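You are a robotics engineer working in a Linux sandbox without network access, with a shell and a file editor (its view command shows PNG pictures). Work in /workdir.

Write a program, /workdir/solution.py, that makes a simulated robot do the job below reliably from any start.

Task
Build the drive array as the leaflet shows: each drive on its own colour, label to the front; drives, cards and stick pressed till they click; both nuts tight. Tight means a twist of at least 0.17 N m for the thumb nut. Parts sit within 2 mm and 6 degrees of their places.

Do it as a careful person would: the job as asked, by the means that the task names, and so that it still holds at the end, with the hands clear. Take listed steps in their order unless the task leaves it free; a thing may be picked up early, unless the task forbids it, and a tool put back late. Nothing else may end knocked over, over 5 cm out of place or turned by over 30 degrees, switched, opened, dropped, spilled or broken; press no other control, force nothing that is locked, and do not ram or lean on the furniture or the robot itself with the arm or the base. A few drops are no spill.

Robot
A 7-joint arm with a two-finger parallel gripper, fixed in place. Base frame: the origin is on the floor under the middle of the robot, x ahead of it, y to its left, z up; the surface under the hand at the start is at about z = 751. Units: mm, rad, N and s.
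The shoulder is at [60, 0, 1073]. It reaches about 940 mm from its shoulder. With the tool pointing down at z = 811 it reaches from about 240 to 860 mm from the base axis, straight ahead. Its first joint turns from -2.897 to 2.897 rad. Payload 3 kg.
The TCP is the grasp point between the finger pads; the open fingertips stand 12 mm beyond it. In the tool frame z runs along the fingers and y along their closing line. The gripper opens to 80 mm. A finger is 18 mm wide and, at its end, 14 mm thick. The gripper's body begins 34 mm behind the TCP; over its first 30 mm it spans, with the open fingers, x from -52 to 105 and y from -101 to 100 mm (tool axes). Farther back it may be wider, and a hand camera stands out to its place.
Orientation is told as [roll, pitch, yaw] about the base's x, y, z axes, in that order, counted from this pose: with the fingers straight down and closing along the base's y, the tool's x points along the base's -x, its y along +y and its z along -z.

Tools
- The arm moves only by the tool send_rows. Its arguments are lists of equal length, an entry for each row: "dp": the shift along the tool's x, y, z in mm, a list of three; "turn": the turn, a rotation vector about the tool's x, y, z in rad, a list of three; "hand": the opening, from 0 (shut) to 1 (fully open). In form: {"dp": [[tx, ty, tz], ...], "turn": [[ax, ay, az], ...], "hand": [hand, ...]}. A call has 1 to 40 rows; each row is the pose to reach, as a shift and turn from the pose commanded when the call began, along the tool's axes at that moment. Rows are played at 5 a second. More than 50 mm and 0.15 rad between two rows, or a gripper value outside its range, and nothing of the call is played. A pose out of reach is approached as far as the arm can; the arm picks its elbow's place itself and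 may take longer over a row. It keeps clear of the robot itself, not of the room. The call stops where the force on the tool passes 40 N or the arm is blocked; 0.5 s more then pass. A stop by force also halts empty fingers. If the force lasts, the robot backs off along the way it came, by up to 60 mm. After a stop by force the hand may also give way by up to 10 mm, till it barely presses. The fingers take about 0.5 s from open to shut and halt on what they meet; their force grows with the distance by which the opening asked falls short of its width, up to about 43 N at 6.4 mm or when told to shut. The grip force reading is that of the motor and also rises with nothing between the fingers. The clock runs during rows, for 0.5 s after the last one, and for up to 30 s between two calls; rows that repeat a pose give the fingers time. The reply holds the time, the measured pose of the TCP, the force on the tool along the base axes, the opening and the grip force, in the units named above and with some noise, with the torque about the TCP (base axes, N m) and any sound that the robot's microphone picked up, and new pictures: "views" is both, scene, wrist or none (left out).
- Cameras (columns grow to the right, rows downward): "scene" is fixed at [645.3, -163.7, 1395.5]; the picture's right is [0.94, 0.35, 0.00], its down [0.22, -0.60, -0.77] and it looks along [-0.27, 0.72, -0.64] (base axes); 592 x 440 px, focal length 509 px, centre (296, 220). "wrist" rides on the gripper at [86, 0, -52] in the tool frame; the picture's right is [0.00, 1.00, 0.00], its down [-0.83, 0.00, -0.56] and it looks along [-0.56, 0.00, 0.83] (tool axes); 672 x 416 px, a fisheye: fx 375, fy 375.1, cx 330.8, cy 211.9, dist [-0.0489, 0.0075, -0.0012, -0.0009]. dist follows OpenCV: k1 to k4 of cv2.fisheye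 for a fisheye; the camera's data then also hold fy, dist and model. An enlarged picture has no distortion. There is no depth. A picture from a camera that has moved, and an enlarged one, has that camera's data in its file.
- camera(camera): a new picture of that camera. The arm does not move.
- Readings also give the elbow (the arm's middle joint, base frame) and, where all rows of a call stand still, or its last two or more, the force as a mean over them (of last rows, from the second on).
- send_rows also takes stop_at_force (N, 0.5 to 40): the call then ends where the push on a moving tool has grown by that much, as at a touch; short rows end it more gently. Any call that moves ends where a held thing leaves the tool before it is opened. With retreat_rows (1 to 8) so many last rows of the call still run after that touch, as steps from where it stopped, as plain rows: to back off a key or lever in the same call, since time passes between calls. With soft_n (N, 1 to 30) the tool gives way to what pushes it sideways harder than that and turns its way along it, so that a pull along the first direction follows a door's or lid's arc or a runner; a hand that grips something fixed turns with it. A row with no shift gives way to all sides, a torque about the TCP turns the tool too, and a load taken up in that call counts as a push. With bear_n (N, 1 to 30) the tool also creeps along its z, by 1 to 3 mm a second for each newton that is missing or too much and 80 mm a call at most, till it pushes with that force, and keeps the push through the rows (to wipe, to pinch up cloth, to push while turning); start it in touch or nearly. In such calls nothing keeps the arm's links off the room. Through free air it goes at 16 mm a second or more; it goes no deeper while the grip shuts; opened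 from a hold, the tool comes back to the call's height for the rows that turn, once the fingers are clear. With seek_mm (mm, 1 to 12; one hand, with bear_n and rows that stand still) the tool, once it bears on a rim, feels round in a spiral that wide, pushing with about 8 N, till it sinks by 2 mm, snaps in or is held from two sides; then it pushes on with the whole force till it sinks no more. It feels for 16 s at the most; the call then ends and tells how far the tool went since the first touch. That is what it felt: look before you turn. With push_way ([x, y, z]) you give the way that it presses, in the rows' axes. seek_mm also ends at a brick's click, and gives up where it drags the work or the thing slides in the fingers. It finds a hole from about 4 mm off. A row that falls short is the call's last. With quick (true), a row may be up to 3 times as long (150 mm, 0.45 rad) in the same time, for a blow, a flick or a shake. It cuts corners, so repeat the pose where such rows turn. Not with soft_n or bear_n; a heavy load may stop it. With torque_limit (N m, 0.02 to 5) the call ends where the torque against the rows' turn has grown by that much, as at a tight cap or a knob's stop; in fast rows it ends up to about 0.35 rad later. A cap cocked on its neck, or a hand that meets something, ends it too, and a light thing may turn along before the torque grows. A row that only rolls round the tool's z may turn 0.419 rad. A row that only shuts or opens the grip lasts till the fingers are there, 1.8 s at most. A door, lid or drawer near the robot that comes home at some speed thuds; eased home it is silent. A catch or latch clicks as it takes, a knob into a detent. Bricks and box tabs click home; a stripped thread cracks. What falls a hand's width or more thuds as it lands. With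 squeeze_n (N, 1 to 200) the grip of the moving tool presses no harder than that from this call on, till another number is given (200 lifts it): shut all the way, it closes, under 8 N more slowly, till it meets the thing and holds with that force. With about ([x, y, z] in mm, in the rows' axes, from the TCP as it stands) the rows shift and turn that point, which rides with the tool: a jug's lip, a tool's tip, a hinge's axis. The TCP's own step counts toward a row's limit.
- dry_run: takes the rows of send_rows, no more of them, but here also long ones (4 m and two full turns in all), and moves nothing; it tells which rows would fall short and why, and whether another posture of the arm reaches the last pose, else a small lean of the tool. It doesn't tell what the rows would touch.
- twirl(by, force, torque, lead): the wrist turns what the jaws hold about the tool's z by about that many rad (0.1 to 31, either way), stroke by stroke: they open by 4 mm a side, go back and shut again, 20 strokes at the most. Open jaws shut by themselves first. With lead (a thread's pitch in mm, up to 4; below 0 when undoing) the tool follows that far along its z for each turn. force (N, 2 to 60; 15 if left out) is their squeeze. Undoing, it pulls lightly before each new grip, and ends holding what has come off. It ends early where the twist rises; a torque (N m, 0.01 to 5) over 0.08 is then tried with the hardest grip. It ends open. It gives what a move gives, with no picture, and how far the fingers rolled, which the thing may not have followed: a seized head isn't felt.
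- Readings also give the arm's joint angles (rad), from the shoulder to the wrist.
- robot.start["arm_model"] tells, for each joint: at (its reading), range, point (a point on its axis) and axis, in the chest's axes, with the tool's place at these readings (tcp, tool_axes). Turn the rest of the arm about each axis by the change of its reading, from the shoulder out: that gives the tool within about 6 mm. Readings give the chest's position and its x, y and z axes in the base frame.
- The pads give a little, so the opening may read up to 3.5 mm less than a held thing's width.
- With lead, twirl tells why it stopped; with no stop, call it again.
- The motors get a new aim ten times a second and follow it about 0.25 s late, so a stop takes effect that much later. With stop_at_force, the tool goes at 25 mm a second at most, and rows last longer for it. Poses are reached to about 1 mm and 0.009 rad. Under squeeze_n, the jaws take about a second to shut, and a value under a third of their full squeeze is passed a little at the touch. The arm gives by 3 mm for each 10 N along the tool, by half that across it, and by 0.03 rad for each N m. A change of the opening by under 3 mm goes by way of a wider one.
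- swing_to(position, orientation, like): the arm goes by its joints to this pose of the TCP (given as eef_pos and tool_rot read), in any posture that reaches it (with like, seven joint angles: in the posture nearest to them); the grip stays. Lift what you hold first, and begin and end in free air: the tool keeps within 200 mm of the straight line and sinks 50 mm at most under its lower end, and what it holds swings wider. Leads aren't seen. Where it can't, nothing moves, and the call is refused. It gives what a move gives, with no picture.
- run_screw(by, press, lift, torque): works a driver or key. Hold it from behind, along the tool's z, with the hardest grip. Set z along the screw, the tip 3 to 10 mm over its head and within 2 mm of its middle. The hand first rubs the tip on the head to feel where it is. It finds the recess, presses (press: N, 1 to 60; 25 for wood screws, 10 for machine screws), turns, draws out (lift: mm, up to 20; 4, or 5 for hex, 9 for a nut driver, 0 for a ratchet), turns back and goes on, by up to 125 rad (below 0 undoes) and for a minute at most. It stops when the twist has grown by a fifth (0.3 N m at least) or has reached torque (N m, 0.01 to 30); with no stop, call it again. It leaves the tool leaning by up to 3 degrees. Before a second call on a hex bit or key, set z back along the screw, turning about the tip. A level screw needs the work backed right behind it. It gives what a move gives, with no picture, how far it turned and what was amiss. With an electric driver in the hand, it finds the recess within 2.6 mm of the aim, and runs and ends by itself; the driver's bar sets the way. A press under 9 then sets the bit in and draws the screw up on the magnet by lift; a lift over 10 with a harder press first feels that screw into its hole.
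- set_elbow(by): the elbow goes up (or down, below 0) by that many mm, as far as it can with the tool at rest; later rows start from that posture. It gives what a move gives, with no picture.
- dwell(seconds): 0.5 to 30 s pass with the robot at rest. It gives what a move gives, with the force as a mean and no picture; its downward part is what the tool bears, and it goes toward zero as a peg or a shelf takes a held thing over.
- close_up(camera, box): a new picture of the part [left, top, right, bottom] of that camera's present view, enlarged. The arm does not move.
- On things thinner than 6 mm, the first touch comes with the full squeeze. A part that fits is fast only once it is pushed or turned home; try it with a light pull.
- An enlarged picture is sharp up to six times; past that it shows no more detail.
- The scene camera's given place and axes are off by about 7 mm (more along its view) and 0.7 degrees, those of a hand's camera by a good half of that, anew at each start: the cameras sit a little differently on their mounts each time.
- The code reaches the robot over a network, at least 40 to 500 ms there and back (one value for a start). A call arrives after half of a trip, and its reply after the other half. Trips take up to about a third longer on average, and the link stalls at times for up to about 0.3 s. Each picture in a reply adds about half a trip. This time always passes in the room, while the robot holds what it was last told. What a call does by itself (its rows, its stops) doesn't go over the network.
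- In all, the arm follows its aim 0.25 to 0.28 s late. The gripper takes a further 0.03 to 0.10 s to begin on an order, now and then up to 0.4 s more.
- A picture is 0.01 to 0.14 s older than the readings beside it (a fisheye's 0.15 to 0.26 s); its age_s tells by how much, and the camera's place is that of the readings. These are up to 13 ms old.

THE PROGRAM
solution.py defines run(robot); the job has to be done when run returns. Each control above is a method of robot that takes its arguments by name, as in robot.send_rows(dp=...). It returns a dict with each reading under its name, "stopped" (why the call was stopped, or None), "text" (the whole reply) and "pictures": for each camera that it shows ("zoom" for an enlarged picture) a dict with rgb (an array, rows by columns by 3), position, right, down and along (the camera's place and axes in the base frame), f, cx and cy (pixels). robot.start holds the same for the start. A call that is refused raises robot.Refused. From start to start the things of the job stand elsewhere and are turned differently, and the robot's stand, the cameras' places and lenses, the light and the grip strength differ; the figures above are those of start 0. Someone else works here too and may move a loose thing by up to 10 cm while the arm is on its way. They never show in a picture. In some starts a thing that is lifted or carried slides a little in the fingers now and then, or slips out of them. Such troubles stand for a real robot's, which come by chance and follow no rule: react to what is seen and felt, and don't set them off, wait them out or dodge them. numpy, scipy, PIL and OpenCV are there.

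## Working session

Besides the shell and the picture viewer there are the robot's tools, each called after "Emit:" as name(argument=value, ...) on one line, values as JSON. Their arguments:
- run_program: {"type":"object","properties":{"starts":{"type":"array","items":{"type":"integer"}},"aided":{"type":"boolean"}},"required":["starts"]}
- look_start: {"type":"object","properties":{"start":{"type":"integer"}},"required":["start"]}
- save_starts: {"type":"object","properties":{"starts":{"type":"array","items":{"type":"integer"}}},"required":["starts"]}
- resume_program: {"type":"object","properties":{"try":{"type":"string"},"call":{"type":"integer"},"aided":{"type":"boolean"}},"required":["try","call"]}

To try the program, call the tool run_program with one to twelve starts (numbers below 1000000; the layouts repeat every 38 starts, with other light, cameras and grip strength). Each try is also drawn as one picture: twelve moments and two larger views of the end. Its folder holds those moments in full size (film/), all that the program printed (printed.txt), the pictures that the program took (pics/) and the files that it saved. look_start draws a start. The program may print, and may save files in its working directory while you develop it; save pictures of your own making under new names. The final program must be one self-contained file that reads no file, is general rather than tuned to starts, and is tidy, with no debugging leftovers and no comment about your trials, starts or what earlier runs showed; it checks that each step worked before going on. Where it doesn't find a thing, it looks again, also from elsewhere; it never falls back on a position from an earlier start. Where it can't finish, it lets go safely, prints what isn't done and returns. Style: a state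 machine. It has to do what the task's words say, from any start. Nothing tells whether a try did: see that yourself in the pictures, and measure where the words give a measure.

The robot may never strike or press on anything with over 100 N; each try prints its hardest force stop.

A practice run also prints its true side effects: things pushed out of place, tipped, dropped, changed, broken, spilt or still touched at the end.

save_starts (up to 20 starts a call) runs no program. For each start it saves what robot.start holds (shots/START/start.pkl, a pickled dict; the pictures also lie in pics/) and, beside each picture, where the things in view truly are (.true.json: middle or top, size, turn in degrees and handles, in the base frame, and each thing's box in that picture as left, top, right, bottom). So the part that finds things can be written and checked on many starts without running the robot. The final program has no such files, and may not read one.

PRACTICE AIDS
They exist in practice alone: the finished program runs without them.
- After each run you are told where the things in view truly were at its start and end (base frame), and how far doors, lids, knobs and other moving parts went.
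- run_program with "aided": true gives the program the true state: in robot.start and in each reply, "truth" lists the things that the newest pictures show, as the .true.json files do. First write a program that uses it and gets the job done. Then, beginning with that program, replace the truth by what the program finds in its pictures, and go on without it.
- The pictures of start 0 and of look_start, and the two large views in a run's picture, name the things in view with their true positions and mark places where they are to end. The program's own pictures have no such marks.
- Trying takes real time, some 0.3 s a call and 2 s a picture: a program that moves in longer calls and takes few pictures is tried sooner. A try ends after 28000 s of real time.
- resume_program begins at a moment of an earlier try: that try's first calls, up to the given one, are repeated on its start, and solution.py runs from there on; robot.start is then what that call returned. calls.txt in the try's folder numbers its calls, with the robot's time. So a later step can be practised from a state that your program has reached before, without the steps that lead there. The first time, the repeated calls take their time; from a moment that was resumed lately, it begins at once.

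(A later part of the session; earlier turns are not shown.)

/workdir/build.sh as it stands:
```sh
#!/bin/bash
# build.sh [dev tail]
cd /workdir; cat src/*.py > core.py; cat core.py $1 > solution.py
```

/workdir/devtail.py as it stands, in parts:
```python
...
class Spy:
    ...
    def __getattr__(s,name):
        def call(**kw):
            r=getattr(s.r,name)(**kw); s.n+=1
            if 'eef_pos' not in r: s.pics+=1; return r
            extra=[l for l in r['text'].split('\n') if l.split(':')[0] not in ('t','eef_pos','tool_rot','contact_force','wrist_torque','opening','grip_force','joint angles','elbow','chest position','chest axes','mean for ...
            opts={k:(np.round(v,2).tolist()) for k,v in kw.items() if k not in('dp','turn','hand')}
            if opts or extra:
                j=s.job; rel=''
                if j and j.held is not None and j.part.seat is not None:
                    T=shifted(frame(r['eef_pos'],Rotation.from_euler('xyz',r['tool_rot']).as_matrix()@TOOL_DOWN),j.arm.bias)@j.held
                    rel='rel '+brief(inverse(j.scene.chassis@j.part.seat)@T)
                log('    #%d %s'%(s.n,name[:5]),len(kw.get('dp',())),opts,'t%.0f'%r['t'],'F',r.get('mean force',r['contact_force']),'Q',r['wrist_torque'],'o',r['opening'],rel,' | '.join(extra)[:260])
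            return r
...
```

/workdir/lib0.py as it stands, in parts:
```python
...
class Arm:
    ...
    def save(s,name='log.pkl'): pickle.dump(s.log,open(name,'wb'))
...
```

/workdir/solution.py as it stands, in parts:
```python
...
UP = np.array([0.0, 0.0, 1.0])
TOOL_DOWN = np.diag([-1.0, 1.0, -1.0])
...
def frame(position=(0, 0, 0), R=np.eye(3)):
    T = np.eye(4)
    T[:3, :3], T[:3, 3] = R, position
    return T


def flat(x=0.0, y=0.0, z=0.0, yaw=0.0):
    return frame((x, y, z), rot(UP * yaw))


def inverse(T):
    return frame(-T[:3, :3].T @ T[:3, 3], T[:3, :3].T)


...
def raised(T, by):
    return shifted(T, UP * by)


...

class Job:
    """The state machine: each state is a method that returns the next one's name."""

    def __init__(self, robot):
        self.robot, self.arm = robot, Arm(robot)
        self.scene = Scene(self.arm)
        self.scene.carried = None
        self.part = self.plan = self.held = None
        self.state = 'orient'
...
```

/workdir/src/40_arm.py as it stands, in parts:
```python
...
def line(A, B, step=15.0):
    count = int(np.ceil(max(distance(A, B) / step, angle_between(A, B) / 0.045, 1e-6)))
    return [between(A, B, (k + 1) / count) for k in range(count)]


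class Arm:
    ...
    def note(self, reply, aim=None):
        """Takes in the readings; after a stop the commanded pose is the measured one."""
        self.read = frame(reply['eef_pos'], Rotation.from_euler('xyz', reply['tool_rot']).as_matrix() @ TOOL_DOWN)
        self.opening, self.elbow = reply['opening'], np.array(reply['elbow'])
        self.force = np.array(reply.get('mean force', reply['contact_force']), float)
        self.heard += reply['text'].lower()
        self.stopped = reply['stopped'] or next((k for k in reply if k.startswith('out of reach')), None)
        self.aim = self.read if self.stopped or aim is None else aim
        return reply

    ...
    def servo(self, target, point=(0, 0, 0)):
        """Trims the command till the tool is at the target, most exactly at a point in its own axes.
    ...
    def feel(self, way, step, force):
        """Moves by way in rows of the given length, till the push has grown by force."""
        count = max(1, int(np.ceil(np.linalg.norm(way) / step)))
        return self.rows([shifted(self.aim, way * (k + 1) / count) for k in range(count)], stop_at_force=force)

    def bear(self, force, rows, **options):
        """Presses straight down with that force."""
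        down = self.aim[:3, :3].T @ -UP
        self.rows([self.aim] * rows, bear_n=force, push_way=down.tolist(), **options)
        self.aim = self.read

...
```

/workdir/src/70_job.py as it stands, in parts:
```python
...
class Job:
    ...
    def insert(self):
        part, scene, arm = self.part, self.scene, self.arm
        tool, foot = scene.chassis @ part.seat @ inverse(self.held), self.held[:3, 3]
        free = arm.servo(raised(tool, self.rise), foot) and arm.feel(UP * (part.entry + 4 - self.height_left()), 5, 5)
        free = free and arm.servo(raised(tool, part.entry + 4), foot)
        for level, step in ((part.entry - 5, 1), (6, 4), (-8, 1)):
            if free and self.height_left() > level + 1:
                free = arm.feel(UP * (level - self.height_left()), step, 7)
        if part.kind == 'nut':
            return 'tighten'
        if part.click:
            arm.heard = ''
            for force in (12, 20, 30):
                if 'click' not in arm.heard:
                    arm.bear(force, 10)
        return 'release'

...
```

```bash
cd /workdir && cut -c1-420 runs/013_start9/log.txt; ls runs/013_start9 runs/013_start9/pics | head -80
```

```text
#0 pic0 orient  (0s)
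    #1 send_ 11 {} t4 F [-0.18, 0.24, -0.12] Q [0.0, -0.02, 0.01] o 80.1  joints allow a turn about the tool's z of: [0.524, -5.061]
    fit 0 chassis 1 q0.98 d [-1.57  0.52  0.91] r[0.31 0.73 2.3 ] sd [0.19 0.04 0.14 0.3  0.17 0.29]
    #3 send_ 10 {} t7 F [0.21, -0.28, -0.13] Q [-0.02, 0.01, 0.0] o 80.1  joints allow a turn about the tool's z of: [1.047, -4.538]
    fit 1 chassis 1 q0.97 d [ 0.87  0.95 -1.51] r[0.29 0.5  0.18] sd [0.06 0.03 0.13 0.19 0.16 0.36]
    #5 send_ 16 {} t12 F [-0.04, 0.35, -0.14] Q [0.01, 0.02, 0.01] o 80.1  joints allow a turn about the tool's z of: [1.745, -4.014]
    fit 2 chassis 1 q0.98 d [ 4.82 -2.74  0.84] r[-0.64  0.61  0.06] sd [0.07 0.1  0.18 0.16 0.25 0.14]
    #7 send_ 14 {} t16 F [0.21, -0.08, 0.22] Q [-0.01, 0.02, 0.01] o 80.1  joints allow a turn about the tool's z of: [2.618, -3.665]
    fit 3 chassis 1 q0.99 d [ 9.19 -0.53 -1.48] r[-0.59 -0.39  0.15] sd [0.06 0.03 0.13 0.19 0.16 0.36]
    #9 send_ 10 {} t19 F [-0.08, -0.24, -0.16] Q [0.02, -0.03, -0.03] o 80.1  joints allow a turn about the tool's z of: [3.142, -2.443]
    fit 4 chassis 1 q0.98 d [9.82 0.52 0.7 ] r[-0.58 -0.36  0.06] sd [0.09 0.08 0.14 0.22 0.27 0.29]
    #11 send_ 20 {} t24 F [-0.2, -0.07, -0.1] Q [-0.02, 0.03, -0.01] o 80.1  joints allow a turn about the tool's z of: [4.887, -1.92]
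    fit 5 chassis 1 q0.98 d [ 7.2   7.17 -1.42] r[ 0.5  -0.58  0.18] sd [0.06 0.03 0.14 0.24 0.2  0.43]
    #13 send_ 10 {} t27 F [-0.04, 0.23, -0.08] Q [-0.04, 0.03, 0.0] o 80.1  joints allow a turn about the tool's z of: [4.538, -1.396]
    fit 6 chassis 1 q0.98 d [8.06 6.04 1.17] r[ 0.25 -0.82  0.  ] sd [0.06 0.08 0.14 0.17 0.3  0.28]
    #15 send_ 15 {} t31 F [-0.38, 0.2, 0.0] Q [0.02, 0.01, -0.04] o 80.1  joints allow a turn about the tool's z of: [6.109, -1.396]
    fit 7 chassis 1 q0.94 d [ 4.37  6.89 -1.77] r[ 0.41 -0.18  0.19] sd [0.06 0.03 0.14 0.21 0.35 0.39]
#16 pic8 survey  (22s)
    #17 send_ 15 {} t36 F [0.0, -0.16, 0.13] Q [0.02, 0.01, 0.02] o 80.1  joints allow a turn about the tool's z of: [6.283, -1.396]
    #19 send_ 36 {} t44 F [0.05, 0.37, -0.06] Q [0.0, 0.02, -0.02] o 80.1  joints allow a turn about the tool's z of: [2.094, -3.491]
    #21 send_ 9 {} t46 F [0.2, 0.35, 0.29] Q [0.05, 0.01, 0.0] o 80.1  joints allow a turn about the tool's z of: [2.269, -3.84]
    #23 send_ 11 {} t50 F [-0.3, -0.23, -0.33] Q [0.01, 0.02, -0.01] o 80.1  joints allow a turn about the tool's z of: [1.92, -3.84]
    #25 send_ 9 {} t52 F [-0.39, 0.53, 0.24] Q [0.01, -0.02, 0.02] o 80.1  joints allow a turn about the tool's z of: [1.745, -4.189]
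    #27 send_ 11 {} t55 F [0.14, -0.05, -0.1] Q [-0.03, -0.01, 0.04] o 80.1  joints allow a turn about the tool's z of: [1.571, -5.061]
    #29 send_ 7 {} t58 F [0.37, 0.17, -0.22] Q [0.02, -0.02, 0.04] o 80.1  joints allow a turn about the tool's z of: [1.745, -4.538]
mount [ 1.78 -1.97 -0.79 -6.23 11.52  6.19] chassis [399.74 394.14 751.91] r[  0.1    0.07 140.58] mat [318.33 405.95 751.91] r[  0.     0.   134.78]
   memory card [577.4  235.97 757.68] r[ -0.42  -1.12 138.07] 
   purple battery [294.84 327.74 752.37] r[ -0.25   0.89 -97.12] 
   red controller card [531.32 245.35 756.88] r[ -0.71  -0.86 -43.2 ] [np.float64(0.13127823173999786), np.float64(0.08618943765759468)]
   dust filter [613.65 205.67 757.97] r[ -1.38   0.06 138.1 ] 
   orange stick [547.86 167.72 757.84] r[  1.4    1.05 139.45] 
   fan [388.94 199.88 751.5 ] r[  -0.16    0.01 -100.93] 
   first comb [-30.11 571.41 752.23] r[ -0.03   0.15 -88.43] 
   second comb [222.92 705.65 751.54] r[   0.39    0.24 -151.98] 
   first sleeve [ 84.27 686.4  751.84] r[  0.09  -0.84 133.47] 
   second sleeve [273.36 635.85 751.55] r[ -1.38  -0.4  137.54] 
   green drive [204.6  587.74 757.93] r[  0.1   -0.13 -51.89] [np.float64(0.25889186561107635), np.float64(0.03957246616482735)]
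   blue drive [157.61 550.65 758.01] r[  0.14  -0.16 -51.87] [np.float64(0.15573599934577942), np.float64(-0.06665884330868721)]
   yellow drive [133.37 531.94 757.77] r[ -0.2    0.07 -51.55] [np.float64(0.606992244720459), np.float64(0.0222109816968441)]
   red drive [180.88 569.14 757.97] r[  0.    -0.12 -51.95] [np.float64(0.5382894277572632), np.float64(0.021330904215574265)]
   top plate [ 83.3  404.17 751.86] r[   0.3     0.64 -136.62] 
   first thumb nut [248.29 263.11 751.63] r[ -1.51  -0.66 136.53] 
   second thumb nut [ 84.57 599.85 751.54] r[ -1.53  -0.8  135.36] 
#30 pic15 locate memory card (63s)
    #31 send_ 21 {} t93 F [0.13, -0.4, -0.08] Q [-0.02, 0.01, 0.03] o 80.1  joints allow a turn about the tool's z of: [2.793, -2.793]
    fit 8 memory 1 q0.96 d [-2.33 -3.13 -0.  ] r[ 0.35  0.27 -0.31] sd [0.27 1.01 0.16 0.3  1.03 0.68]
    #33 send_ 22 {} t102 F [0.44, 0.09, -0.48] Q [0.0, -0.02, 0.0] o 80.1  joints allow a turn about the tool's z of: [1.571, -5.411]
    fit 9 memory 2 q0.95 d [-0.26  0.76  0.02] r[0.64 0.49 0.08] sd [0.18 0.22 0.1  0.09 0.17 0.48]
    fit 10 memory 1 q0.97 d [ 0.18 -0.64  0.02] r[-0.06 -0.31  0.06] sd [0.56 0.2  1.13 0.26 1.11 1.32]
    plan 1.1 w68 lean0 pad [ 0.  0. 22.] (80.0, 74.0) 
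#34 pic17 pick  (83s)
    #35 send_ 3 {} t104 F [0.08, 0.11, 0.0] Q [0.0, 0.03, 0.02] o 80.1  joints allow a turn about the tool's z of: [1.571, -5.411]
    #36 send_ 3 {} t105 F [0.11, -0.23, 0.11] Q [0.03, 0.0, -0.01] o 80.1  joints allow a turn about the tool's z of: [1.571, -5.411]
    #37 send_ 9 {'stop_at_force': 5} t107 F [0.2, 0.2, -0.4] Q [0.01, 0.02, -0.02] o 80.1  joints allow a turn about the tool's z of: [1.571, -5.411]
    #38 send_ 3 {} t108 F [0.06, -0.06, -0.1] Q [0.03, -0.02, 0.03] o 80.1  joints allow a turn about the tool's z of: [1.571, -5.411]
    #39 send_ 3 {} t110 F [-0.14, 0.09, -0.1] Q [0.01, -0.01, -0.01] o 66.7  joints allow a turn about the tool's z of: [1.571, -5.411]
    #40 send_ 7 {'stop_at_force': 12} t112 F [0.5, 0.3, 0.2] Q [-0.03, -0.01, 0.0] o 66.7  joints allow a turn about the tool's z of: [1.571, -5.411]
#40 pic17 carry  (89s)
    #41 send_ 11 {} t115 F [0.13, 0.18, -0.46] Q [0.02, 0.01, 0.0] o 66.8 rel [-0.21 -0.28 26.21] r[ 0.15 -0.06 -0.28] joints allow a turn about the tool's z of: [1.396, -5.76]
#41 pic17 align  (91s)
    fit 11 memory 1 q0.87 d [-1.   -0.21 -0.57] r[-0.02 -0.89  0.11] sd [0.48 0.28 0.34 0.2  0.16 0.23]
    fit 12 chassis 1 q1.00 d [-0.3  -0.58  0.  ] r[ 0. -0.  0.] sd [0.05 0.12 0.21]
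#43 pic19 insert  (93s)
    #44 send_ 3 {} t117 F [0.02, 0.02, -0.24] Q [0.01, 0.04, 0.0] o 66.8 rel [-0.08 -0.64 25.66] r[ 0.08 -0.26 -0.06] joints allow a turn about the tool's z of: [1.396, -5.76]
    #45 send_ 3 {} t118 F [-0.13, 0.11, -0.25] Q [0.01, 0.01, -0.04] o 66.8 rel [-0.05 -1.   24.66] r[ 0.08 -0.26 -0.18] joints allow a turn about the tool's z of: [1.396, -5.76]
    #46 send_ 3 {} t119 F [-0.14, 0.04, 0.19] Q [-0.04, 0.01, -0.03] o 66.8 rel [ 0.18  0.61 24.45] r[ 0.08 -0.26 -0.06] joints allow a turn about the tool's z of: [1.396, -5.76]
    #47 send_ 4 {'stop_at_force': 5} t121 F [0.4, 0.3, -0.5] Q [0.03, -0.01, -0.02] o 66.8 rel [0.7  1.04 9.05] r[ 0.08 -0.26 -0.06] joints allow a turn about the tool's z of: [1.396, -5.76]
    #48 send_ 3 {} t122 F [-0.22, -0.11, 0.0] Q [-0.01, 0.04, 0.0] o 66.8 rel [1.03 0.04 9.15] r[ 0.13 -0.26 -0.18] joints allow a turn about the tool's z of: [1.396, -5.76]
    #49 send_ 3 {} t123 F [0.15, 0.29, 0.44] Q [0.01, -0.06, 0.06] o 66.8 rel [-0.48 -0.17  8.96] r[ 0.13 -0.26 -0.07] joints allow a turn about the tool's z of: [1.396, -5.76]
    #50 send_ 9 {'stop_at_force': 7} t126 F [-0.9, -1.0, 1.6] Q [0.03, -0.19, -0.03] o 66.8 rel [-1.04  0.03 -0.34] r[ 0.02 -0.09 -0.18] joints allow a turn about the tool's z of: [1.396, -5.76] | heard: snap
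    #51 send_ 8 {'stop_at_force': 7} t128 F [-0.6, -0.9, 0.3] Q [0.03, -0.05, 0.0] o 66.8 rel [-1.04  0.03 -0.34] r[ 0.02 -0.09 -0.18] joints allow a turn about the tool's z of: [1.396, -5.76] | stopped in row 5: the force on the tool changed by as much as was asked; the commanded pose now lies on the row's line, as far along as the tool got
    #52 send_ 10 {'bear_n': 12, 'push_way': [0.01, 0.0, 1.0]} t130 F [-3.58, -3.27, 11.86] Q [-0.12, 0.09, 0.06] o 66.8 rel [-1.04  0.03 -0.34] r[ 0.02 -0.09 -0.18] joints allow a turn about the tool's z of: [1.396, -5.76]
    #53 send_ 10 {'bear_n': 20, 'push_way': [0.01, 0.0, 1.0]} t133 F [-5.92, -4.97, 19.2] Q [-0.11, 0.09, 0.05] o 66.8 rel [-1.04 -0.02 -0.34] r[-0.09 -0.09 -0.18] joints allow a turn about the tool's z of: [1.396, -5.76]
    #54 send_ 10 {'bear_n': 30, 'push_way': [0.01, 0.0, 1.0]} t136 F [-8.6, -7.08, 29.14] Q [-0.19, 0.2, 0.0] o 66.8 rel [-1.09 -0.04 -0.34] r[ 0.02 -0.15 -0.18] joints allow a turn about the tool's z of: [1.396, -5.76]
#54 pic19 release  (103s)
    #55 send_ 3 {} t137 F [-0.29, -0.18, 0.05] Q [-0.01, 0.04, -0.03] o 73.9 rel [-1.73 -0.04 -0.54] r[ 0.02 -0.15 -0.18] joints allow a turn about the tool's z of: [1.396, -5.76]
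    #56 send_ 7 {'stop_at_force': 8} t138 F [-0.1, -0.7, 0.2] Q [0.0, 0.01, 0.01] o 73.9  joints allow a turn about the tool's z of: [1.396, -5.76] | stopped in row 3: the force on the tool changed by as much as was asked; the commanded pose now lies on the row's line, as far along as the tool got
runs/013_start9:
calls.txt
film
film.png
fit000.pkl
fit001.pkl
fit002.pkl
fit003.pkl
fit004.pkl
fit005.pkl
fit006.pkl
fit007.pkl
fit008.pkl
fit009.pkl
fit010.pkl
fit011.pkl
fit012.pkl
log.txt
pics
printed.txt
snap0.pkl
snap30.pkl
solution.py

runs/013_start9/pics:
000_scene.json
000_scene.png
000_wrist.json
000_wrist.png
002_zoom.json
002_zoom.png
005_zoom.json
005_zoom.png
007_zoom.json
007_zoom.png
010_zoom.json
010_zoom.png
012_zoom.json
012_zoom.png
015_zoom.json
015_zoom.png
017_zoom.json
017_zoom.png
020_zoom.json
020_zoom.png
022_wrist.json
022_wrist.png
025_wrist.json
025_wrist.png
027_wrist.json
027_wrist.png
030_wrist.json
030_wrist.png
032_wrist.json
032_wrist.png
035_wrist.json
035_wrist.png
037_wrist.json
037_wrist.png
040_zoom.json
040_zoom.png
043_zoom.json
043_zoom.png
053_zoom.json
053_zoom.png
054_zoom.json
054_zoom.png
```

View /workdir/runs/013_start9/film.png

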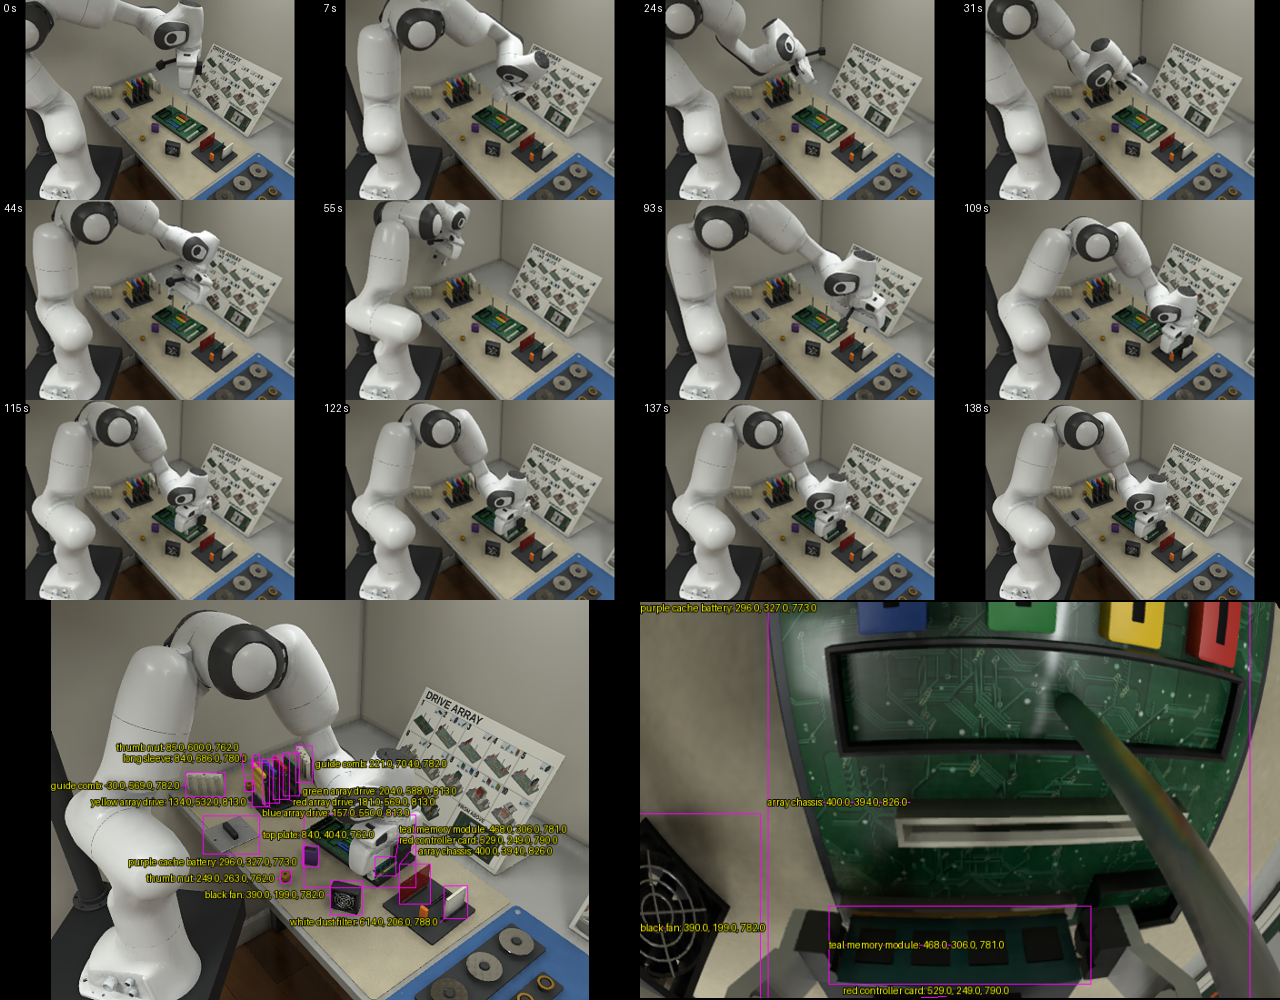

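```bash
cd /workdir && ls runs/013_start9/film; tail -8 runs/013_start9/calls.txt | cut -c1-400; python3 -c "
from PIL import Image
import glob
for f in sorted(glob.glob('runs/013_start9/film/*')): print(f, Image.open(f).size)
" | tail -4
```

```text
00_0s.png
01_7s.png
02_24s.png
03_31s.png
04_44s.png
05_55s.png
06_93s.png
07_109s.png
08_115s.png
09_122s.png
10_137s.png
11_138s.png
49 123.3 s send_rows
50 125.8 s send_rows
51 127.5 s send_rows
52 130.2 s send_rows
53 132.8 s send_rows
54 135.5 s send_rows
55 137.2 s send_rows
56 138.4 s send_rows
runs/013_start9/film/08_115s.png (640, 400)
runs/013_start9/film/09_122s.png (640, 400)
runs/013_start9/film/10_137s.png (640, 400)
runs/013_start9/film/11_138s.png (640, 400)
```

```bash
cd /workdir && python3 -c "
from PIL import Image
a=Image.open('runs/013_start9/film/10_137s.png').crop((270,160,450,320)).resize((720,640),Image.LANCZOS)
b=Image.open('runs/013_start9/film/11_138s.png').crop((270,160,450,320)).resize((720,640),Image.LANCZOS)
c=Image.new('RGB',(1440,640)); c.paste(a,(0,0)); c.paste(b,(720,0)); c.save('tmp/v.png')"
```

```text
(no output)
```

View /workdir/tmp/v.png

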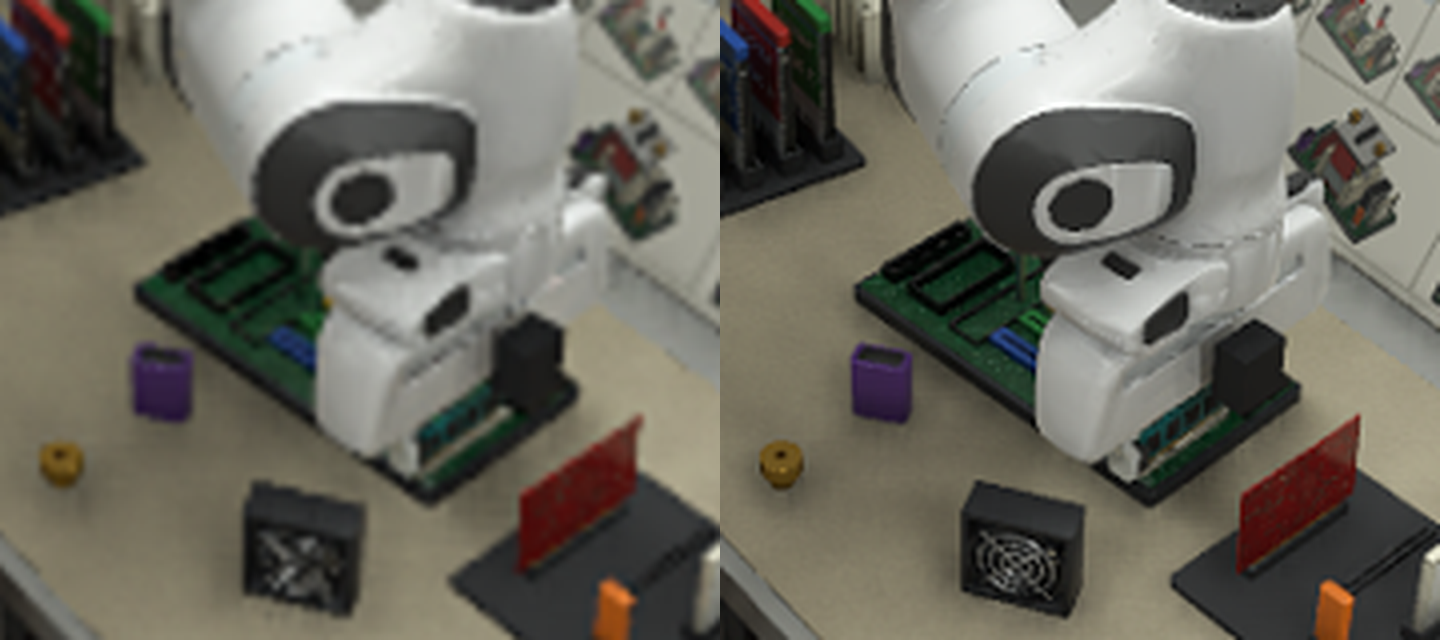

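```bash
cd /workdir && python3 -c "
from PIL import Image
a=Image.open('runs/013_start9/film.png'); print(a.size)
a.crop((640,600,1280,1000)).resize((1280,800),Image.LANCZOS).point(lambda v:int(255*(v/255)**0.6)).save('tmp/v.png')"
```

```text
(1280, 1000)
```

View /workdir/tmp/v.png

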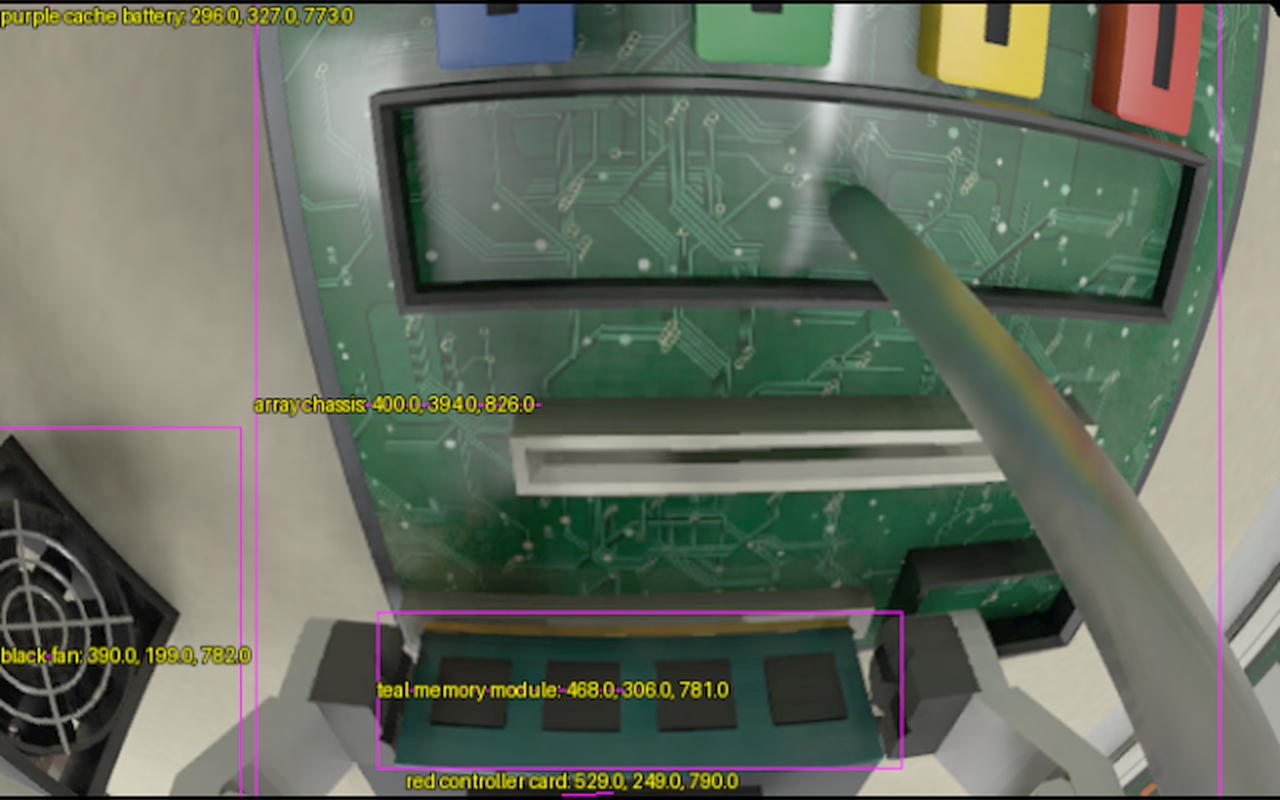

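```bash
cd /workdir && cat > probe1.py <<'EOF'

np.set_printoptions(precision=2, suppress=True, linewidth=220)
def run(robot):
    C=flat(399.74,394.14,751.91,np.radians(140.58)); Ci=inverse(C)
    def show(tag,r):
        T=Ci@frame(r['eef_pos'], Rotation.from_euler('xyz', r['tool_rot']).as_matrix() @ TOOL_DOWN)
        print(tag,T[:3,3],'F',Ci[:3,:3]@r.get('mean force',r['contact_force']),'Q',Ci[:3,:3]@r['wrist_torque'],r['opening'],(r['stopped'] or '')[:18]); return T
    def mv(d,n,hand,**k):
        return robot.send_rows(dp=[list(np.array(d)*(i+1)/n) for i in range(n)]+[list(map(float,d))]*2,turn=[[0,0,0]]*(n+2),hand=[hand]*(n+2),**k)
    T=show('start',robot.start); print(T[:3,:3])
    for i in range(8): show('up',mv([0,0,-2.],1,74/80))
    show('open',mv([0,0,0.],1,1))
    show('up',mv([0,0,-10.],5,1,stop_at_force=3))
    s=np.sign(T[1,1])
    show('toward post',mv([0,-s*20.,0],20,1,stop_at_force=2))
    show('dwell',robot.dwell(seconds=0.5))
EOF
./build.sh probe1.py; sed -i 's/^class Job:/class Job0:/' solution.py
```

```text
(no output)
```

Emit:
resume_program(try="013_start9", call=55)

```text
start 9: the program ran to its end; ended at 154 s after 12 calls; force stops 0; side effects: arr memory is still touched; picture: runs/014_start9/film.png
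truly, at the start (base frame, mm): array chassis middle [400.0, 394.0, 826.0], turned 141.0 degrees; guide comb middle [-30.0, 569.0, 782.0], turned 91.0 degrees; long sleeve middle [84.0, 686.0, 780.0], turned 134.0 degrees; guide comb middle [221.0, 704.0, 782.0], turned 28.0 degrees; long sleeve middle [272.0, 636.0, 780.0], turned 127.0 degrees; top plate middle [84.0, 404.0, 762.0], turned 44.0 degrees; black fan middle [390.0, 199.0, 782.0], turned -101.0 degrees; white dust filter middle [614.0, 206.0, 788.0], turned -42.0 degrees; purple cache battery middle [296.0, 327.0, 773.0], turned -99.0 degrees; red array drive middle [181.0, 569.0, 813.0], turned -52.0 degrees; yellow array drive middle [134.0, 532.0, 813.0], turned -52.0 degrees; green array drive middle [204.0, 588.0, 813.0], turned -52.0 degrees; blue array drive middle [157.0, 550.0, 813.0], turned -52.0 degrees; thumb nut middle [85.0, 600.0, 762.0], turned -157.0 degrees; thumb nut middle [249.0, 263.0, 762.0], turned 25.0 degrees; red controller card middle [529.0, 249.0, 790.0], turned -42.0 degrees
truly, at the end (base frame, mm): array chassis middle [400.0, 394.0, 826.0], turned 141.0 degrees; guide comb middle [-30.0, 569.0, 782.0], turned 91.0 degrees; long sleeve middle [84.0, 686.0, 780.0], turned 134.0 degrees; guide comb middle [221.0, 704.0, 782.0], turned 28.0 degrees; long sleeve middle [272.0, 636.0, 780.0], turned 127.0 degrees; top plate middle [84.0, 404.0, 762.0], turned 44.0 degrees; black fan middle [390.0, 199.0, 782.0], turned -101.0 degrees; white dust filter middle [614.0, 206.0, 788.0], turned -42.0 degrees; purple cache battery middle [296.0, 327.0, 773.0], turned -99.0 degrees; red array drive middle [181.0, 569.0, 813.0], turned -52.0 degrees; yellow array drive middle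 [134.0, 532.0, 813.0], turned -52.0 degrees; green array drive middle [204.0, 588.0, 813.0], turned -52.0 degrees; blue array drive middle [157.0, 550.0, 813.0], turned -52.0 degrees; thumb nut middle [85.0, 600.0, 762.0], turned -157.0 degrees; thumb nut middle [249.0, 263.0, 762.0], turned 25.0 degrees; red controller card middle [529.0, 249.0, 790.0], turned -42.0 degrees
start [-109.01   23.71   38.79] F [0.28 0.27 0.21] Q [-0.01  0.02  0.01] 74.1 
[[ 1.   -0.01 -0.01]
 [-0.   -1.    0.  ]
 [-0.01 -0.   -1.  ]]
up [-109.06   23.29   33.69] F [-0.92  4.45 12.26] Q [-0.48 -0.12  0.01] 73.1 
up [-108.98   23.35   34.09] F [-1.09  1.86  7.65] Q [-0.28 -0.06 -0.04] 73.7 
up [-108.9    23.41   34.19] F [-1.4   0.68  4.8 ] Q [-0.2  -0.04 -0.01] 73.9 
up [-108.66   23.75   34.39] F [0.   0.48 0.51] Q [-0.03  0.    0.04] 74.1 
up [-108.87   23.7    35.89] F [-0.03 -0.31  0.16] Q [ 0.02  0.01 -0.03] 74.1 
up [-108.86   23.84   38.19] F [-0.16  0.15  0.21] Q [ 0.    0.04 -0.02] 74.1 
up [-108.59   23.67   40.79] F [0.1  0.16 0.55] Q [0.   0.01 0.03] 74.1 
up [-108.37   23.72   42.09] F [-0.26 -0.17  0.28] Q [ 0.04  0.   -0.03] 74.1 
open [-108.37   23.72   42.79] F [0.03 0.2  0.09] Q [-0.03  0.02  0.03] 79.9 
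up [-108.88   24.34   51.79] F [-0.12  0.19 -0.38] Q [ 0.01 -0.02 -0.02] 79.9 
toward post [-108.72   18.     52.19] F [-0.63  1.55 -0.8 ] Q [-0.01 -0.02 -0.01] 80.0 stopped in row 7: 
dwell [-108.72   18.     52.19] F [0.18 1.29 0.12] Q [ 0.02 -0.01 -0.01] 80.0
```

```bash
cd /workdir
python3 - <<'EOF'
import re
p='/workdir/src/70_job.py'; s=open(p).read()
s=s.replace("""        if part.click:
            arm.heard = ''
            for force in (12, 20, 30):
                if 'click' not in arm.heard:
                    arm.bear(force, 10)
""","""        if part.click:
            for force in (15, 30):
                if not arm.heard:
                    arm.feel(UP * -15, 1, force)
""")
s=s.replace("""        free = arm.servo(raised(tool, self.rise), foot) and""","""        arm.heard = ''
        free = arm.servo(raised(tool, self.rise), foot) and""")
open(p,'w').write(s)
p='/workdir/src/40_arm.py'; s=open(p).read()
s=s.replace("self.heard += reply['text'].lower()","self.heard += str(reply.get('heard') or '')")
open(p,'w').write(s)
p='/workdir/devtail.py'; s=open(p).read()
s=s.replace("'mean force','mean torque')]","'mean force','mean torque') and not l.startswith('joints allow')]\n            extra=[l[:18] if l.startswith('stopped in row') and 'as much as was asked' in l else l for l in extra]\n            if 'heard' in r['text']: extra.append(repr(r.get('heard')))")
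s=s.replace("if opts or extra:","if opts or extra or (s.job and s.job.held is not None):")
open(p,'w').write(s)
EOF
cat > dev.sh <<'EOF'
#!/bin/bash
# dev.sh [run_folder call] ["only list"]
cd /workdir; ./build.sh devtail.py
if [ -n "$1" ] && [ "$1" != "-" ]; then echo "RESUME=('/workdir/runs/$1',$2)" >> solution.py; fi
if [ -n "$3" ]; then echo "ONLY=$3" >> solution.py; fi
python3 -c "import ast;ast.parse(open('solution.py').read())"
EOF
chmod +x dev.sh; ./dev.sh 013_start9 30
```

```text
(no output)
```

Emit:
resume_program(try="013_start9", call=30)

```text
start 9: the program ran to its end; ended at 187 s after 67 calls; force stops 1, the hardest at 40 N; side effects: arr card is still touched; picture: runs/015_start9/film.png
truly, at the start (base frame, mm): array chassis middle [400.0, 394.0, 826.0], turned 141.0 degrees; guide comb middle [-30.0, 569.0, 782.0], turned 91.0 degrees; long sleeve middle [84.0, 686.0, 780.0], turned 134.0 degrees; guide comb middle [221.0, 704.0, 782.0], turned 28.0 degrees; long sleeve middle [272.0, 636.0, 780.0], turned 127.0 degrees; top plate middle [84.0, 404.0, 762.0], turned 44.0 degrees; black fan middle [390.0, 199.0, 782.0], turned -101.0 degrees; white dust filter middle [614.0, 206.0, 788.0], turned -42.0 degrees; purple cache battery middle [296.0, 327.0, 773.0], turned -99.0 degrees; red array drive middle [181.0, 569.0, 813.0], turned -52.0 degrees; yellow array drive middle [134.0, 532.0, 813.0], turned -52.0 degrees; green array drive middle [204.0, 588.0, 813.0], turned -52.0 degrees; blue array drive middle [157.0, 550.0, 813.0], turned -52.0 degrees; thumb nut middle [85.0, 600.0, 762.0], turned -157.0 degrees; thumb nut middle [249.0, 263.0, 762.0], turned 25.0 degrees; red controller card middle [529.0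, 249.0, 790.0], turned -42.0 degrees
truly, at the end (base frame, mm): array chassis middle [400.0, 394.0, 826.0], turned 141.0 degrees; guide comb middle [-30.0, 569.0, 782.0], turned 91.0 degrees; long sleeve middle [84.0, 686.0, 780.0], turned 134.0 degrees; guide comb middle [221.0, 704.0, 782.0], turned 28.0 degrees; long sleeve middle [272.0, 636.0, 780.0], turned 127.0 degrees; top plate middle [84.0, 404.0, 762.0], turned 44.0 degrees; black fan middle [390.0, 199.0, 782.0], turned -101.0 degrees; white dust filter middle [379.0, 380.0, 940.0], turned 141.0 degrees; purple cache battery middle [507.0, 354.0, 787.0], turned -39.0 degrees; red array drive middle [181.0, 569.0, 813.0], turned -52.0 degrees; yellow array drive middle [134.0, 532.0, 813.0], turned -52.0 degrees; green array drive middle [204.0, 588.0, 813.0], turned -52.0 degrees; blue array drive middle [157.0, 550.0, 813.0], turned -52.0 degrees; thumb nut middle [85.0, 600.0, 762.0], turned -157.0 degrees; thumb nut middle [249.0, 263.0, 762.0], turned 25.0 degrees; red controller card middle [461.0, 346.0, 936.0], turned 140.0 degrees
trouble red controller card ('the arm was stopped on its way (stopped in row 33: the force on the tool passed its limit at 40 N (the readings are from after the stop); the commanded pose is now the measured one)', 'recover')
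done 2 real 105s
```

```bash
cd /workdir && cut -c1-260 runs/015_start9/log.txt
```

```text
#30 pic0 locate memory card (25s)
    fit 0 memory 1 q0.98 d [-2.35 -3.11 -0.  ] r[ 0.46  0.17 -0.3 ] sd [0.28 1.04 0.17 0.3  1.07 0.7 ]
    fit 1 memory 2 q0.98 d [0.   0.21 0.1 ] r[ 0.57 -0.04  0.05] sd [0.19 0.18 0.1  0.08 0.16 0.5 ]
    fit 2 memory 1 q0.97 d [ 0.13 -0.02  0.01] r[-0.06 -0.24  0.07] sd [0.55 0.19 1.01 0.26 0.97 1.29]
    plan 1.1 w68 lean0 pad [ 0.  0. 22.] (80.0, 74.0) 
#34 pic2 pick  (41s)
    #37 send_ 9 {'stop_at_force': 5} t82 F [0.1, -0.7, 0.4] Q [-0.03, -0.03, -0.02] o 80.1  
    #40 send_ 7 {'stop_at_force': 12} t86 F [-0.2, 0.3, -0.9] Q [-0.01, -0.02, 0.01] o 66.7  
#40 pic2 carry  (45s)
    #41 send_ 11 {} t89 F [0.4, 0.2, -0.48] Q [-0.01, 0.04, -0.01] o 66.7 rel [-0.68  0.46 25.89] r[-0.07  0.11  0.  ] 
#41 pic2 align  (46s)
    fit 3 memory 1 q0.95 d [-1.3  -0.12 -0.77] r[-0.1  -0.62 -0.02] sd [0.53 0.32 0.35 0.21 0.15 0.23]
    fit 4 chassis 1 q1.00 d [-0.24 -0.53  0.  ] r[-0.   -0.   -0.02] sd [0.05 0.12 0.21]
#43 pic4 insert  (49s)
    #44 send_ 3 {} t91 F [0.29, 0.12, -0.18] Q [0.01, 0.01, -0.01] o 66.7 rel [-0.57 -0.42 25.45] r[ 0.11 -0.22 -0.  ] 
    #45 send_ 3 {} t92 F [-0.19, 0.23, 0.15] Q [0.01, 0.02, 0.02] o 66.7 rel [ 0.16  0.43 25.35] r[ 0.11 -0.22 -0.  ] 
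    #46 send_ 4 {'stop_at_force': 5} t94 F [-0.4, -0.8, 0.8] Q [0.0, 0.0, -0.05] o 66.7 rel [ 1.59  0.7  10.05] r[ 0.11 -0.22 -0.  ] 
    #47 send_ 3 {} t95 F [-0.04, 0.0, 0.07] Q [-0.02, 0.02, -0.01] o 66.7 rel [ 0.75  0.14 10.15] r[ 0.11 -0.22 -0.  ] 
    #48 send_ 3 {} t96 F [0.2, -0.07, -0.19] Q [0.01, -0.01, -0.01] o 66.7 rel [ 0.17 -0.73  9.05] r[ 0.11 -0.22 -0.  ] 
    #49 send_ 3 {} t98 F [0.21, -0.09, -0.07] Q [-0.01, 0.01, -0.01] o 66.7 rel [-0.7  -0.15  9.05] r[ 0.11 -0.22 -0.  ] 
    #50 send_ 3 {} t99 F [-0.01, -0.15, -0.38] Q [0.01, 0.02, -0.01] o 66.7 rel [0.17 0.69 7.75] r[ 0.11 -0.22 -0.  ] 
    #51 send_ 3 {} t100 F [-0.03, 0.13, -0.31] Q [0.0, -0.04, 0.02] o 66.7 rel [0.39 0.74 9.55] r[ 0.11 -0.22 -0.  ] 
    #52 send_ 10 {'stop_at_force': 7} t103 F [3.3, -0.4, 3.0] Q [-0.09, -0.04, -0.05] o 66.7 rel [-0.91  0.83  2.85] r[ 0.05 -0.16 -0.12] 
    #53 send_ 11 {'stop_at_force': 7} t105 F [0.4, 0.6, 1.3] Q [0.05, 0.0, -0.03] o 66.7 rel [-1.11  0.94 -0.65] r[-0.06 -0.33 -0.06] heard: snap | stopped in row 5:  | 'snap'
#53 pic4 release  (59s)
    #54 send_ 3 {} t106 F [0.09, 0.05, -0.09] Q [0.05, 0.0, 0.04] o 73.9 rel [-0.85  1.17 -0.84] r[ 0.23  0.07 -0.06] 
    #55 send_ 7 {'stop_at_force': 8} t108 F [0.4, -0.5, 0.9] Q [0.03, 0.02, 0.02] o 73.9  
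#55 pic4 check  (60s)
    fit 5 memory 1 q0.89 d [-0.02  0.05  1.93] r[-0.13 -0.03 -0.15] sd [0.92 0.36 0.27 0.23 0.47 0.59]
#57 pic5 locate purple battery (62s)
    fit 6 battery 1 q0.89 d [-0.16  0.59  0.04] r[ 0.31  0.03 -1.42] sd [0.29 0.09 0.28 0.29 0.16 0.28]
    fit 7 battery 2 q0.92 d [ 0.06  0.13 -0.04] r[ 0.31 -0.12 -0.27] sd [0.09 0.09 0.17 0.1  0.14 0.12]
    fit 8 battery 1 q1.00 d [-0.02  0.24 -0.03] r[ 0.46  0.02 -0.05] sd [0.1  0.35 0.21 0.24 0.21 0.14]
    plan 0.4 w18 lean7 pad [ 0.  0. 33.] (29.8, 23.8) 
#61 pic7 pick  (69s)
    #64 send_ 9 {'stop_at_force': 5} t126 F [-0.1, 0.8, -0.6] Q [0.02, 0.03, -0.01] o 30.4  
    #68 send_ 7 {'stop_at_force': 12} t132 F [-0.4, 0.4, -0.5] Q [-0.03, 0.03, 0.01] o 17.6  
#68 pic7 carry  (73s)
    #69 send_ 19 {} t137 F [0.44, 0.67, -0.75] Q [0.02, 0.01, 0.02] o 17.6 rel [-2.59  2.47 27.71] r[ 0.07 -0.57 -0.16] 
#69 pic7 align  (75s)
    fit 9 battery 1 q0.99 d [0.14 0.59 0.1 ] r[ 0.42 -0.05 -0.01] sd [0.24 0.15 0.14 0.09 0.12 0.2 ]
    fit 10 chassis 1 q0.99 d [0.44 1.09 0.  ] r[ 0.    0.   -0.49] sd [0.06 0.13 0.16]
#71 pic9 insert  (78s)
    #72 send_ 3 {} t138 F [-0.02, 0.09, -0.11] Q [0.02, -0.01, -0.01] o 17.6 rel [-2.91  1.76 27.64] r[ 0.08 -0.28  0.22] 
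    #73 send_ 3 {} t140 F [0.0, -0.3, -0.32] Q [0.01, -0.02, 0.04] o 17.6 rel [ 0.61 -0.26 27.54] r[ 0.08 -0.28  0.22] 
    #74 send_ 3 {} t141 F [-0.01, 0.27, -0.44] Q [0.0, 0.01, 0.03] o 17.6 rel [ 0.54 -0.18 27.54] r[ 0.08 -0.28  0.22] 
    #75 send_ 4 {'stop_at_force': 5} t142 F [0.2, -0.2, 0.5] Q [0.0, -0.02, 0.0] o 17.6 rel [ 0.38 -0.57 12.74] r[ 0.08 -0.28  0.22] 
    #76 send_ 3 {} t144 F [0.52, 0.14, -1.02] Q [0.06, 0.02, -0.01] o 17.6 rel [-1.29  0.64 12.04] r[ 0.08 -0.28  0.22] 
    #77 send_ 3 {} t145 F [0.31, 0.11, -1.02] Q [-0.02, -0.01, -0.01] o 17.6 rel [-0.39  0.35 11.84] r[ 0.08 -0.28  0.22] 
    #78 send_ 9 {'stop_at_force': 7} t148 F [3.2, 2.6, 0.7] Q [0.11, -0.03, 0.02] o 17.6 rel [0.47 1.74 3.85] r[ 0.37 -0.34  0.34] 
    #79 send_ 12 {'stop_at_force': 7} t149 F [1.0, 1.2, 0.5] Q [0.0, -0.05, 0.01] o 17.6 rel [0.7  1.8  0.75] r[ 0.14 -0.34  0.23] stopped in row 5: 
#79 pic9 release  (84s)
    #80 send_ 3 {} t151 F [0.17, -0.06, 0.02] Q [0.03, 0.02, 0.01] o 23.7 rel [-0.3   0.96  1.14] r[ 0.14 -0.34  0.23] 
    #81 send_ 7 {'stop_at_force': 8} t153 F [-0.9, -0.2, 0.8] Q [-0.03, 0.0, -0.03] o 23.7  
#81 pic9 check  (86s)
    fit 11 battery 1 q0.82 d [ 0.06  0.07 -1.64] r[-0.12 -0.28  0.48] sd [0.59 0.14 0.36 0.2  0.28 0.21]
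#83 pic10 locate red controller card (88s)
    fit 12 card 1 q0.93 d [-1.19  0.99  0.03] r[ 0.34 -0.31  0.98] sd [0.45 0.12 0.31 0.29 0.39 0.82]
    fit 13 card 2 q1.00 d [2.16 0.04 0.84] r[-0.12 -1.34  0.08] sd [0.21 0.12 0.1  0.11 0.2  0.37]
    fit 14 card 1 q0.99 d [ 0.3  -0.02 -0.  ] r[-0.17 -0.22 -0.03] sd [0.34 0.72 0.12 0.3  1.1  0.59]
    plan 0.6 w2 lean0 pad [ 0. 36. 57.] (13.6, 7.6) [np.float64(0.07463393360376358), np.float64(0.44921621680259705)]
#87 pic12 pick  (95s)
    #90 send_ 9 {'stop_at_force': 5} t171 F [-0.4, 0.4, 0.1] Q [-0.04, 0.01, 0.02] o 13.7  
    #96 send_ 7 {'stop_at_force': 12} t180 F [0.7, 0.5, -1.8] Q [0.08, 0.06, -0.02] o 1.1  
#96 pic12 carry  (101s)
    #97 send_ 35 {} t187 F [0.0, -0.4, 4.6] Q [0.15, 0.01, -0.04] o 1.2 rel [ -1.83  -1.78 131.39] r[-0.9  -0.4  -0.47] stops so far: 1, the hardest at 40 N | stopped in row 33: the force on the tool passed its limit at 40 N (the readings are from after the st
```

View /workdir/runs/015_start9/film.png

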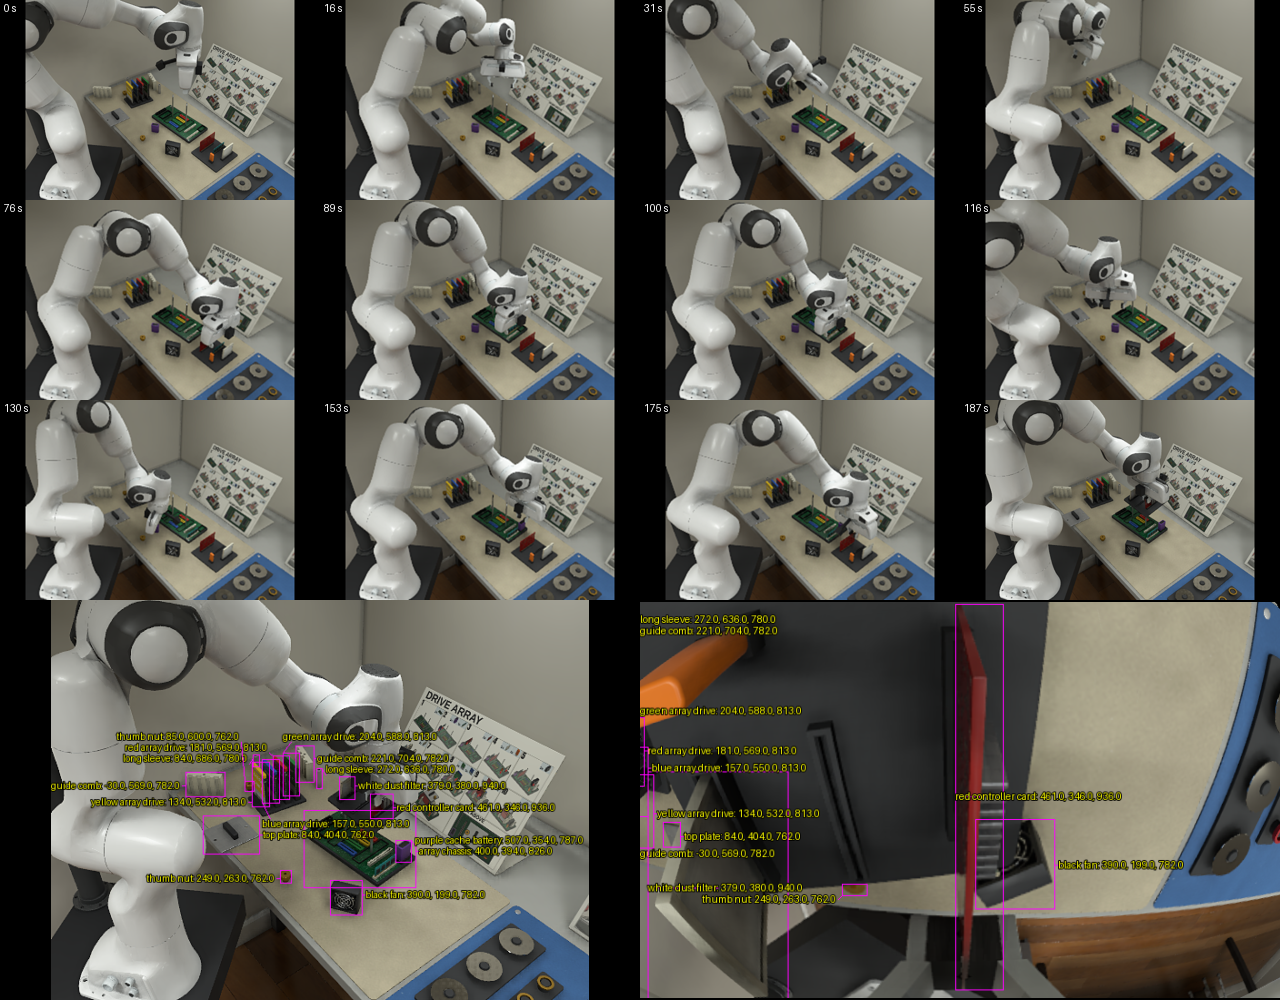

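```bash
cd /workdir && tail -14 runs/015_start9/calls.txt | head -12; cat > probe1.py <<'EOF'

np.set_printoptions(precision=2, suppress=True, linewidth=220)
def run(robot):
    C=flat(531,247,757.9,np.radians(-42.2)); Ci=inverse(C)
    def show(tag,r):
        T=Ci@frame(r['eef_pos'], Rotation.from_euler('xyz', r['tool_rot']).as_matrix() @ TOOL_DOWN)
        print(tag,T[:3,3],np.degrees(np.arcsin([T[2,0],T[2,1],T[0,0]])),'F',Ci[:3,:3]@r.get('mean force',r['contact_force']),'Q',Ci[:3,:3]@r['wrist_torque'],r['opening'],(r['stopped'] or '')[:18]); return T
    def mv(d,n,hand,**k):
        return robot.send_rows(dp=[list(np.array(d)*(i+1)/n) for i in range(n)]+[list(map(float,d))]*5,turn=[[0,0,0]]*(n+5),hand=[hand]*(n+5),**k)
    T=show('start',robot.start); print(T[:3,:3])
    robot.camera(camera='wrist')
    show('close',mv([0,0,0.],1,0))
    robot.camera(camera='wrist')
    for i in range(8):
        show('up',mv([0,0,-2.],1,0))
        if i%3==1: robot.camera(camera='wrist')
EOF
./build.sh probe1.py
```

```text
84 160.6 s send_rows
85 160.8 s close_up
86 165.5 s send_rows
87 165.7 s close_up
88 167.1 s send_rows
89 168.3 s send_rows
90 170.8 s send_rows
91 172.0 s send_rows
92 173.3 s send_rows
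93 174.5 s send_rows
94 176.0 s send_rows
95 177.5 s send_rows
```

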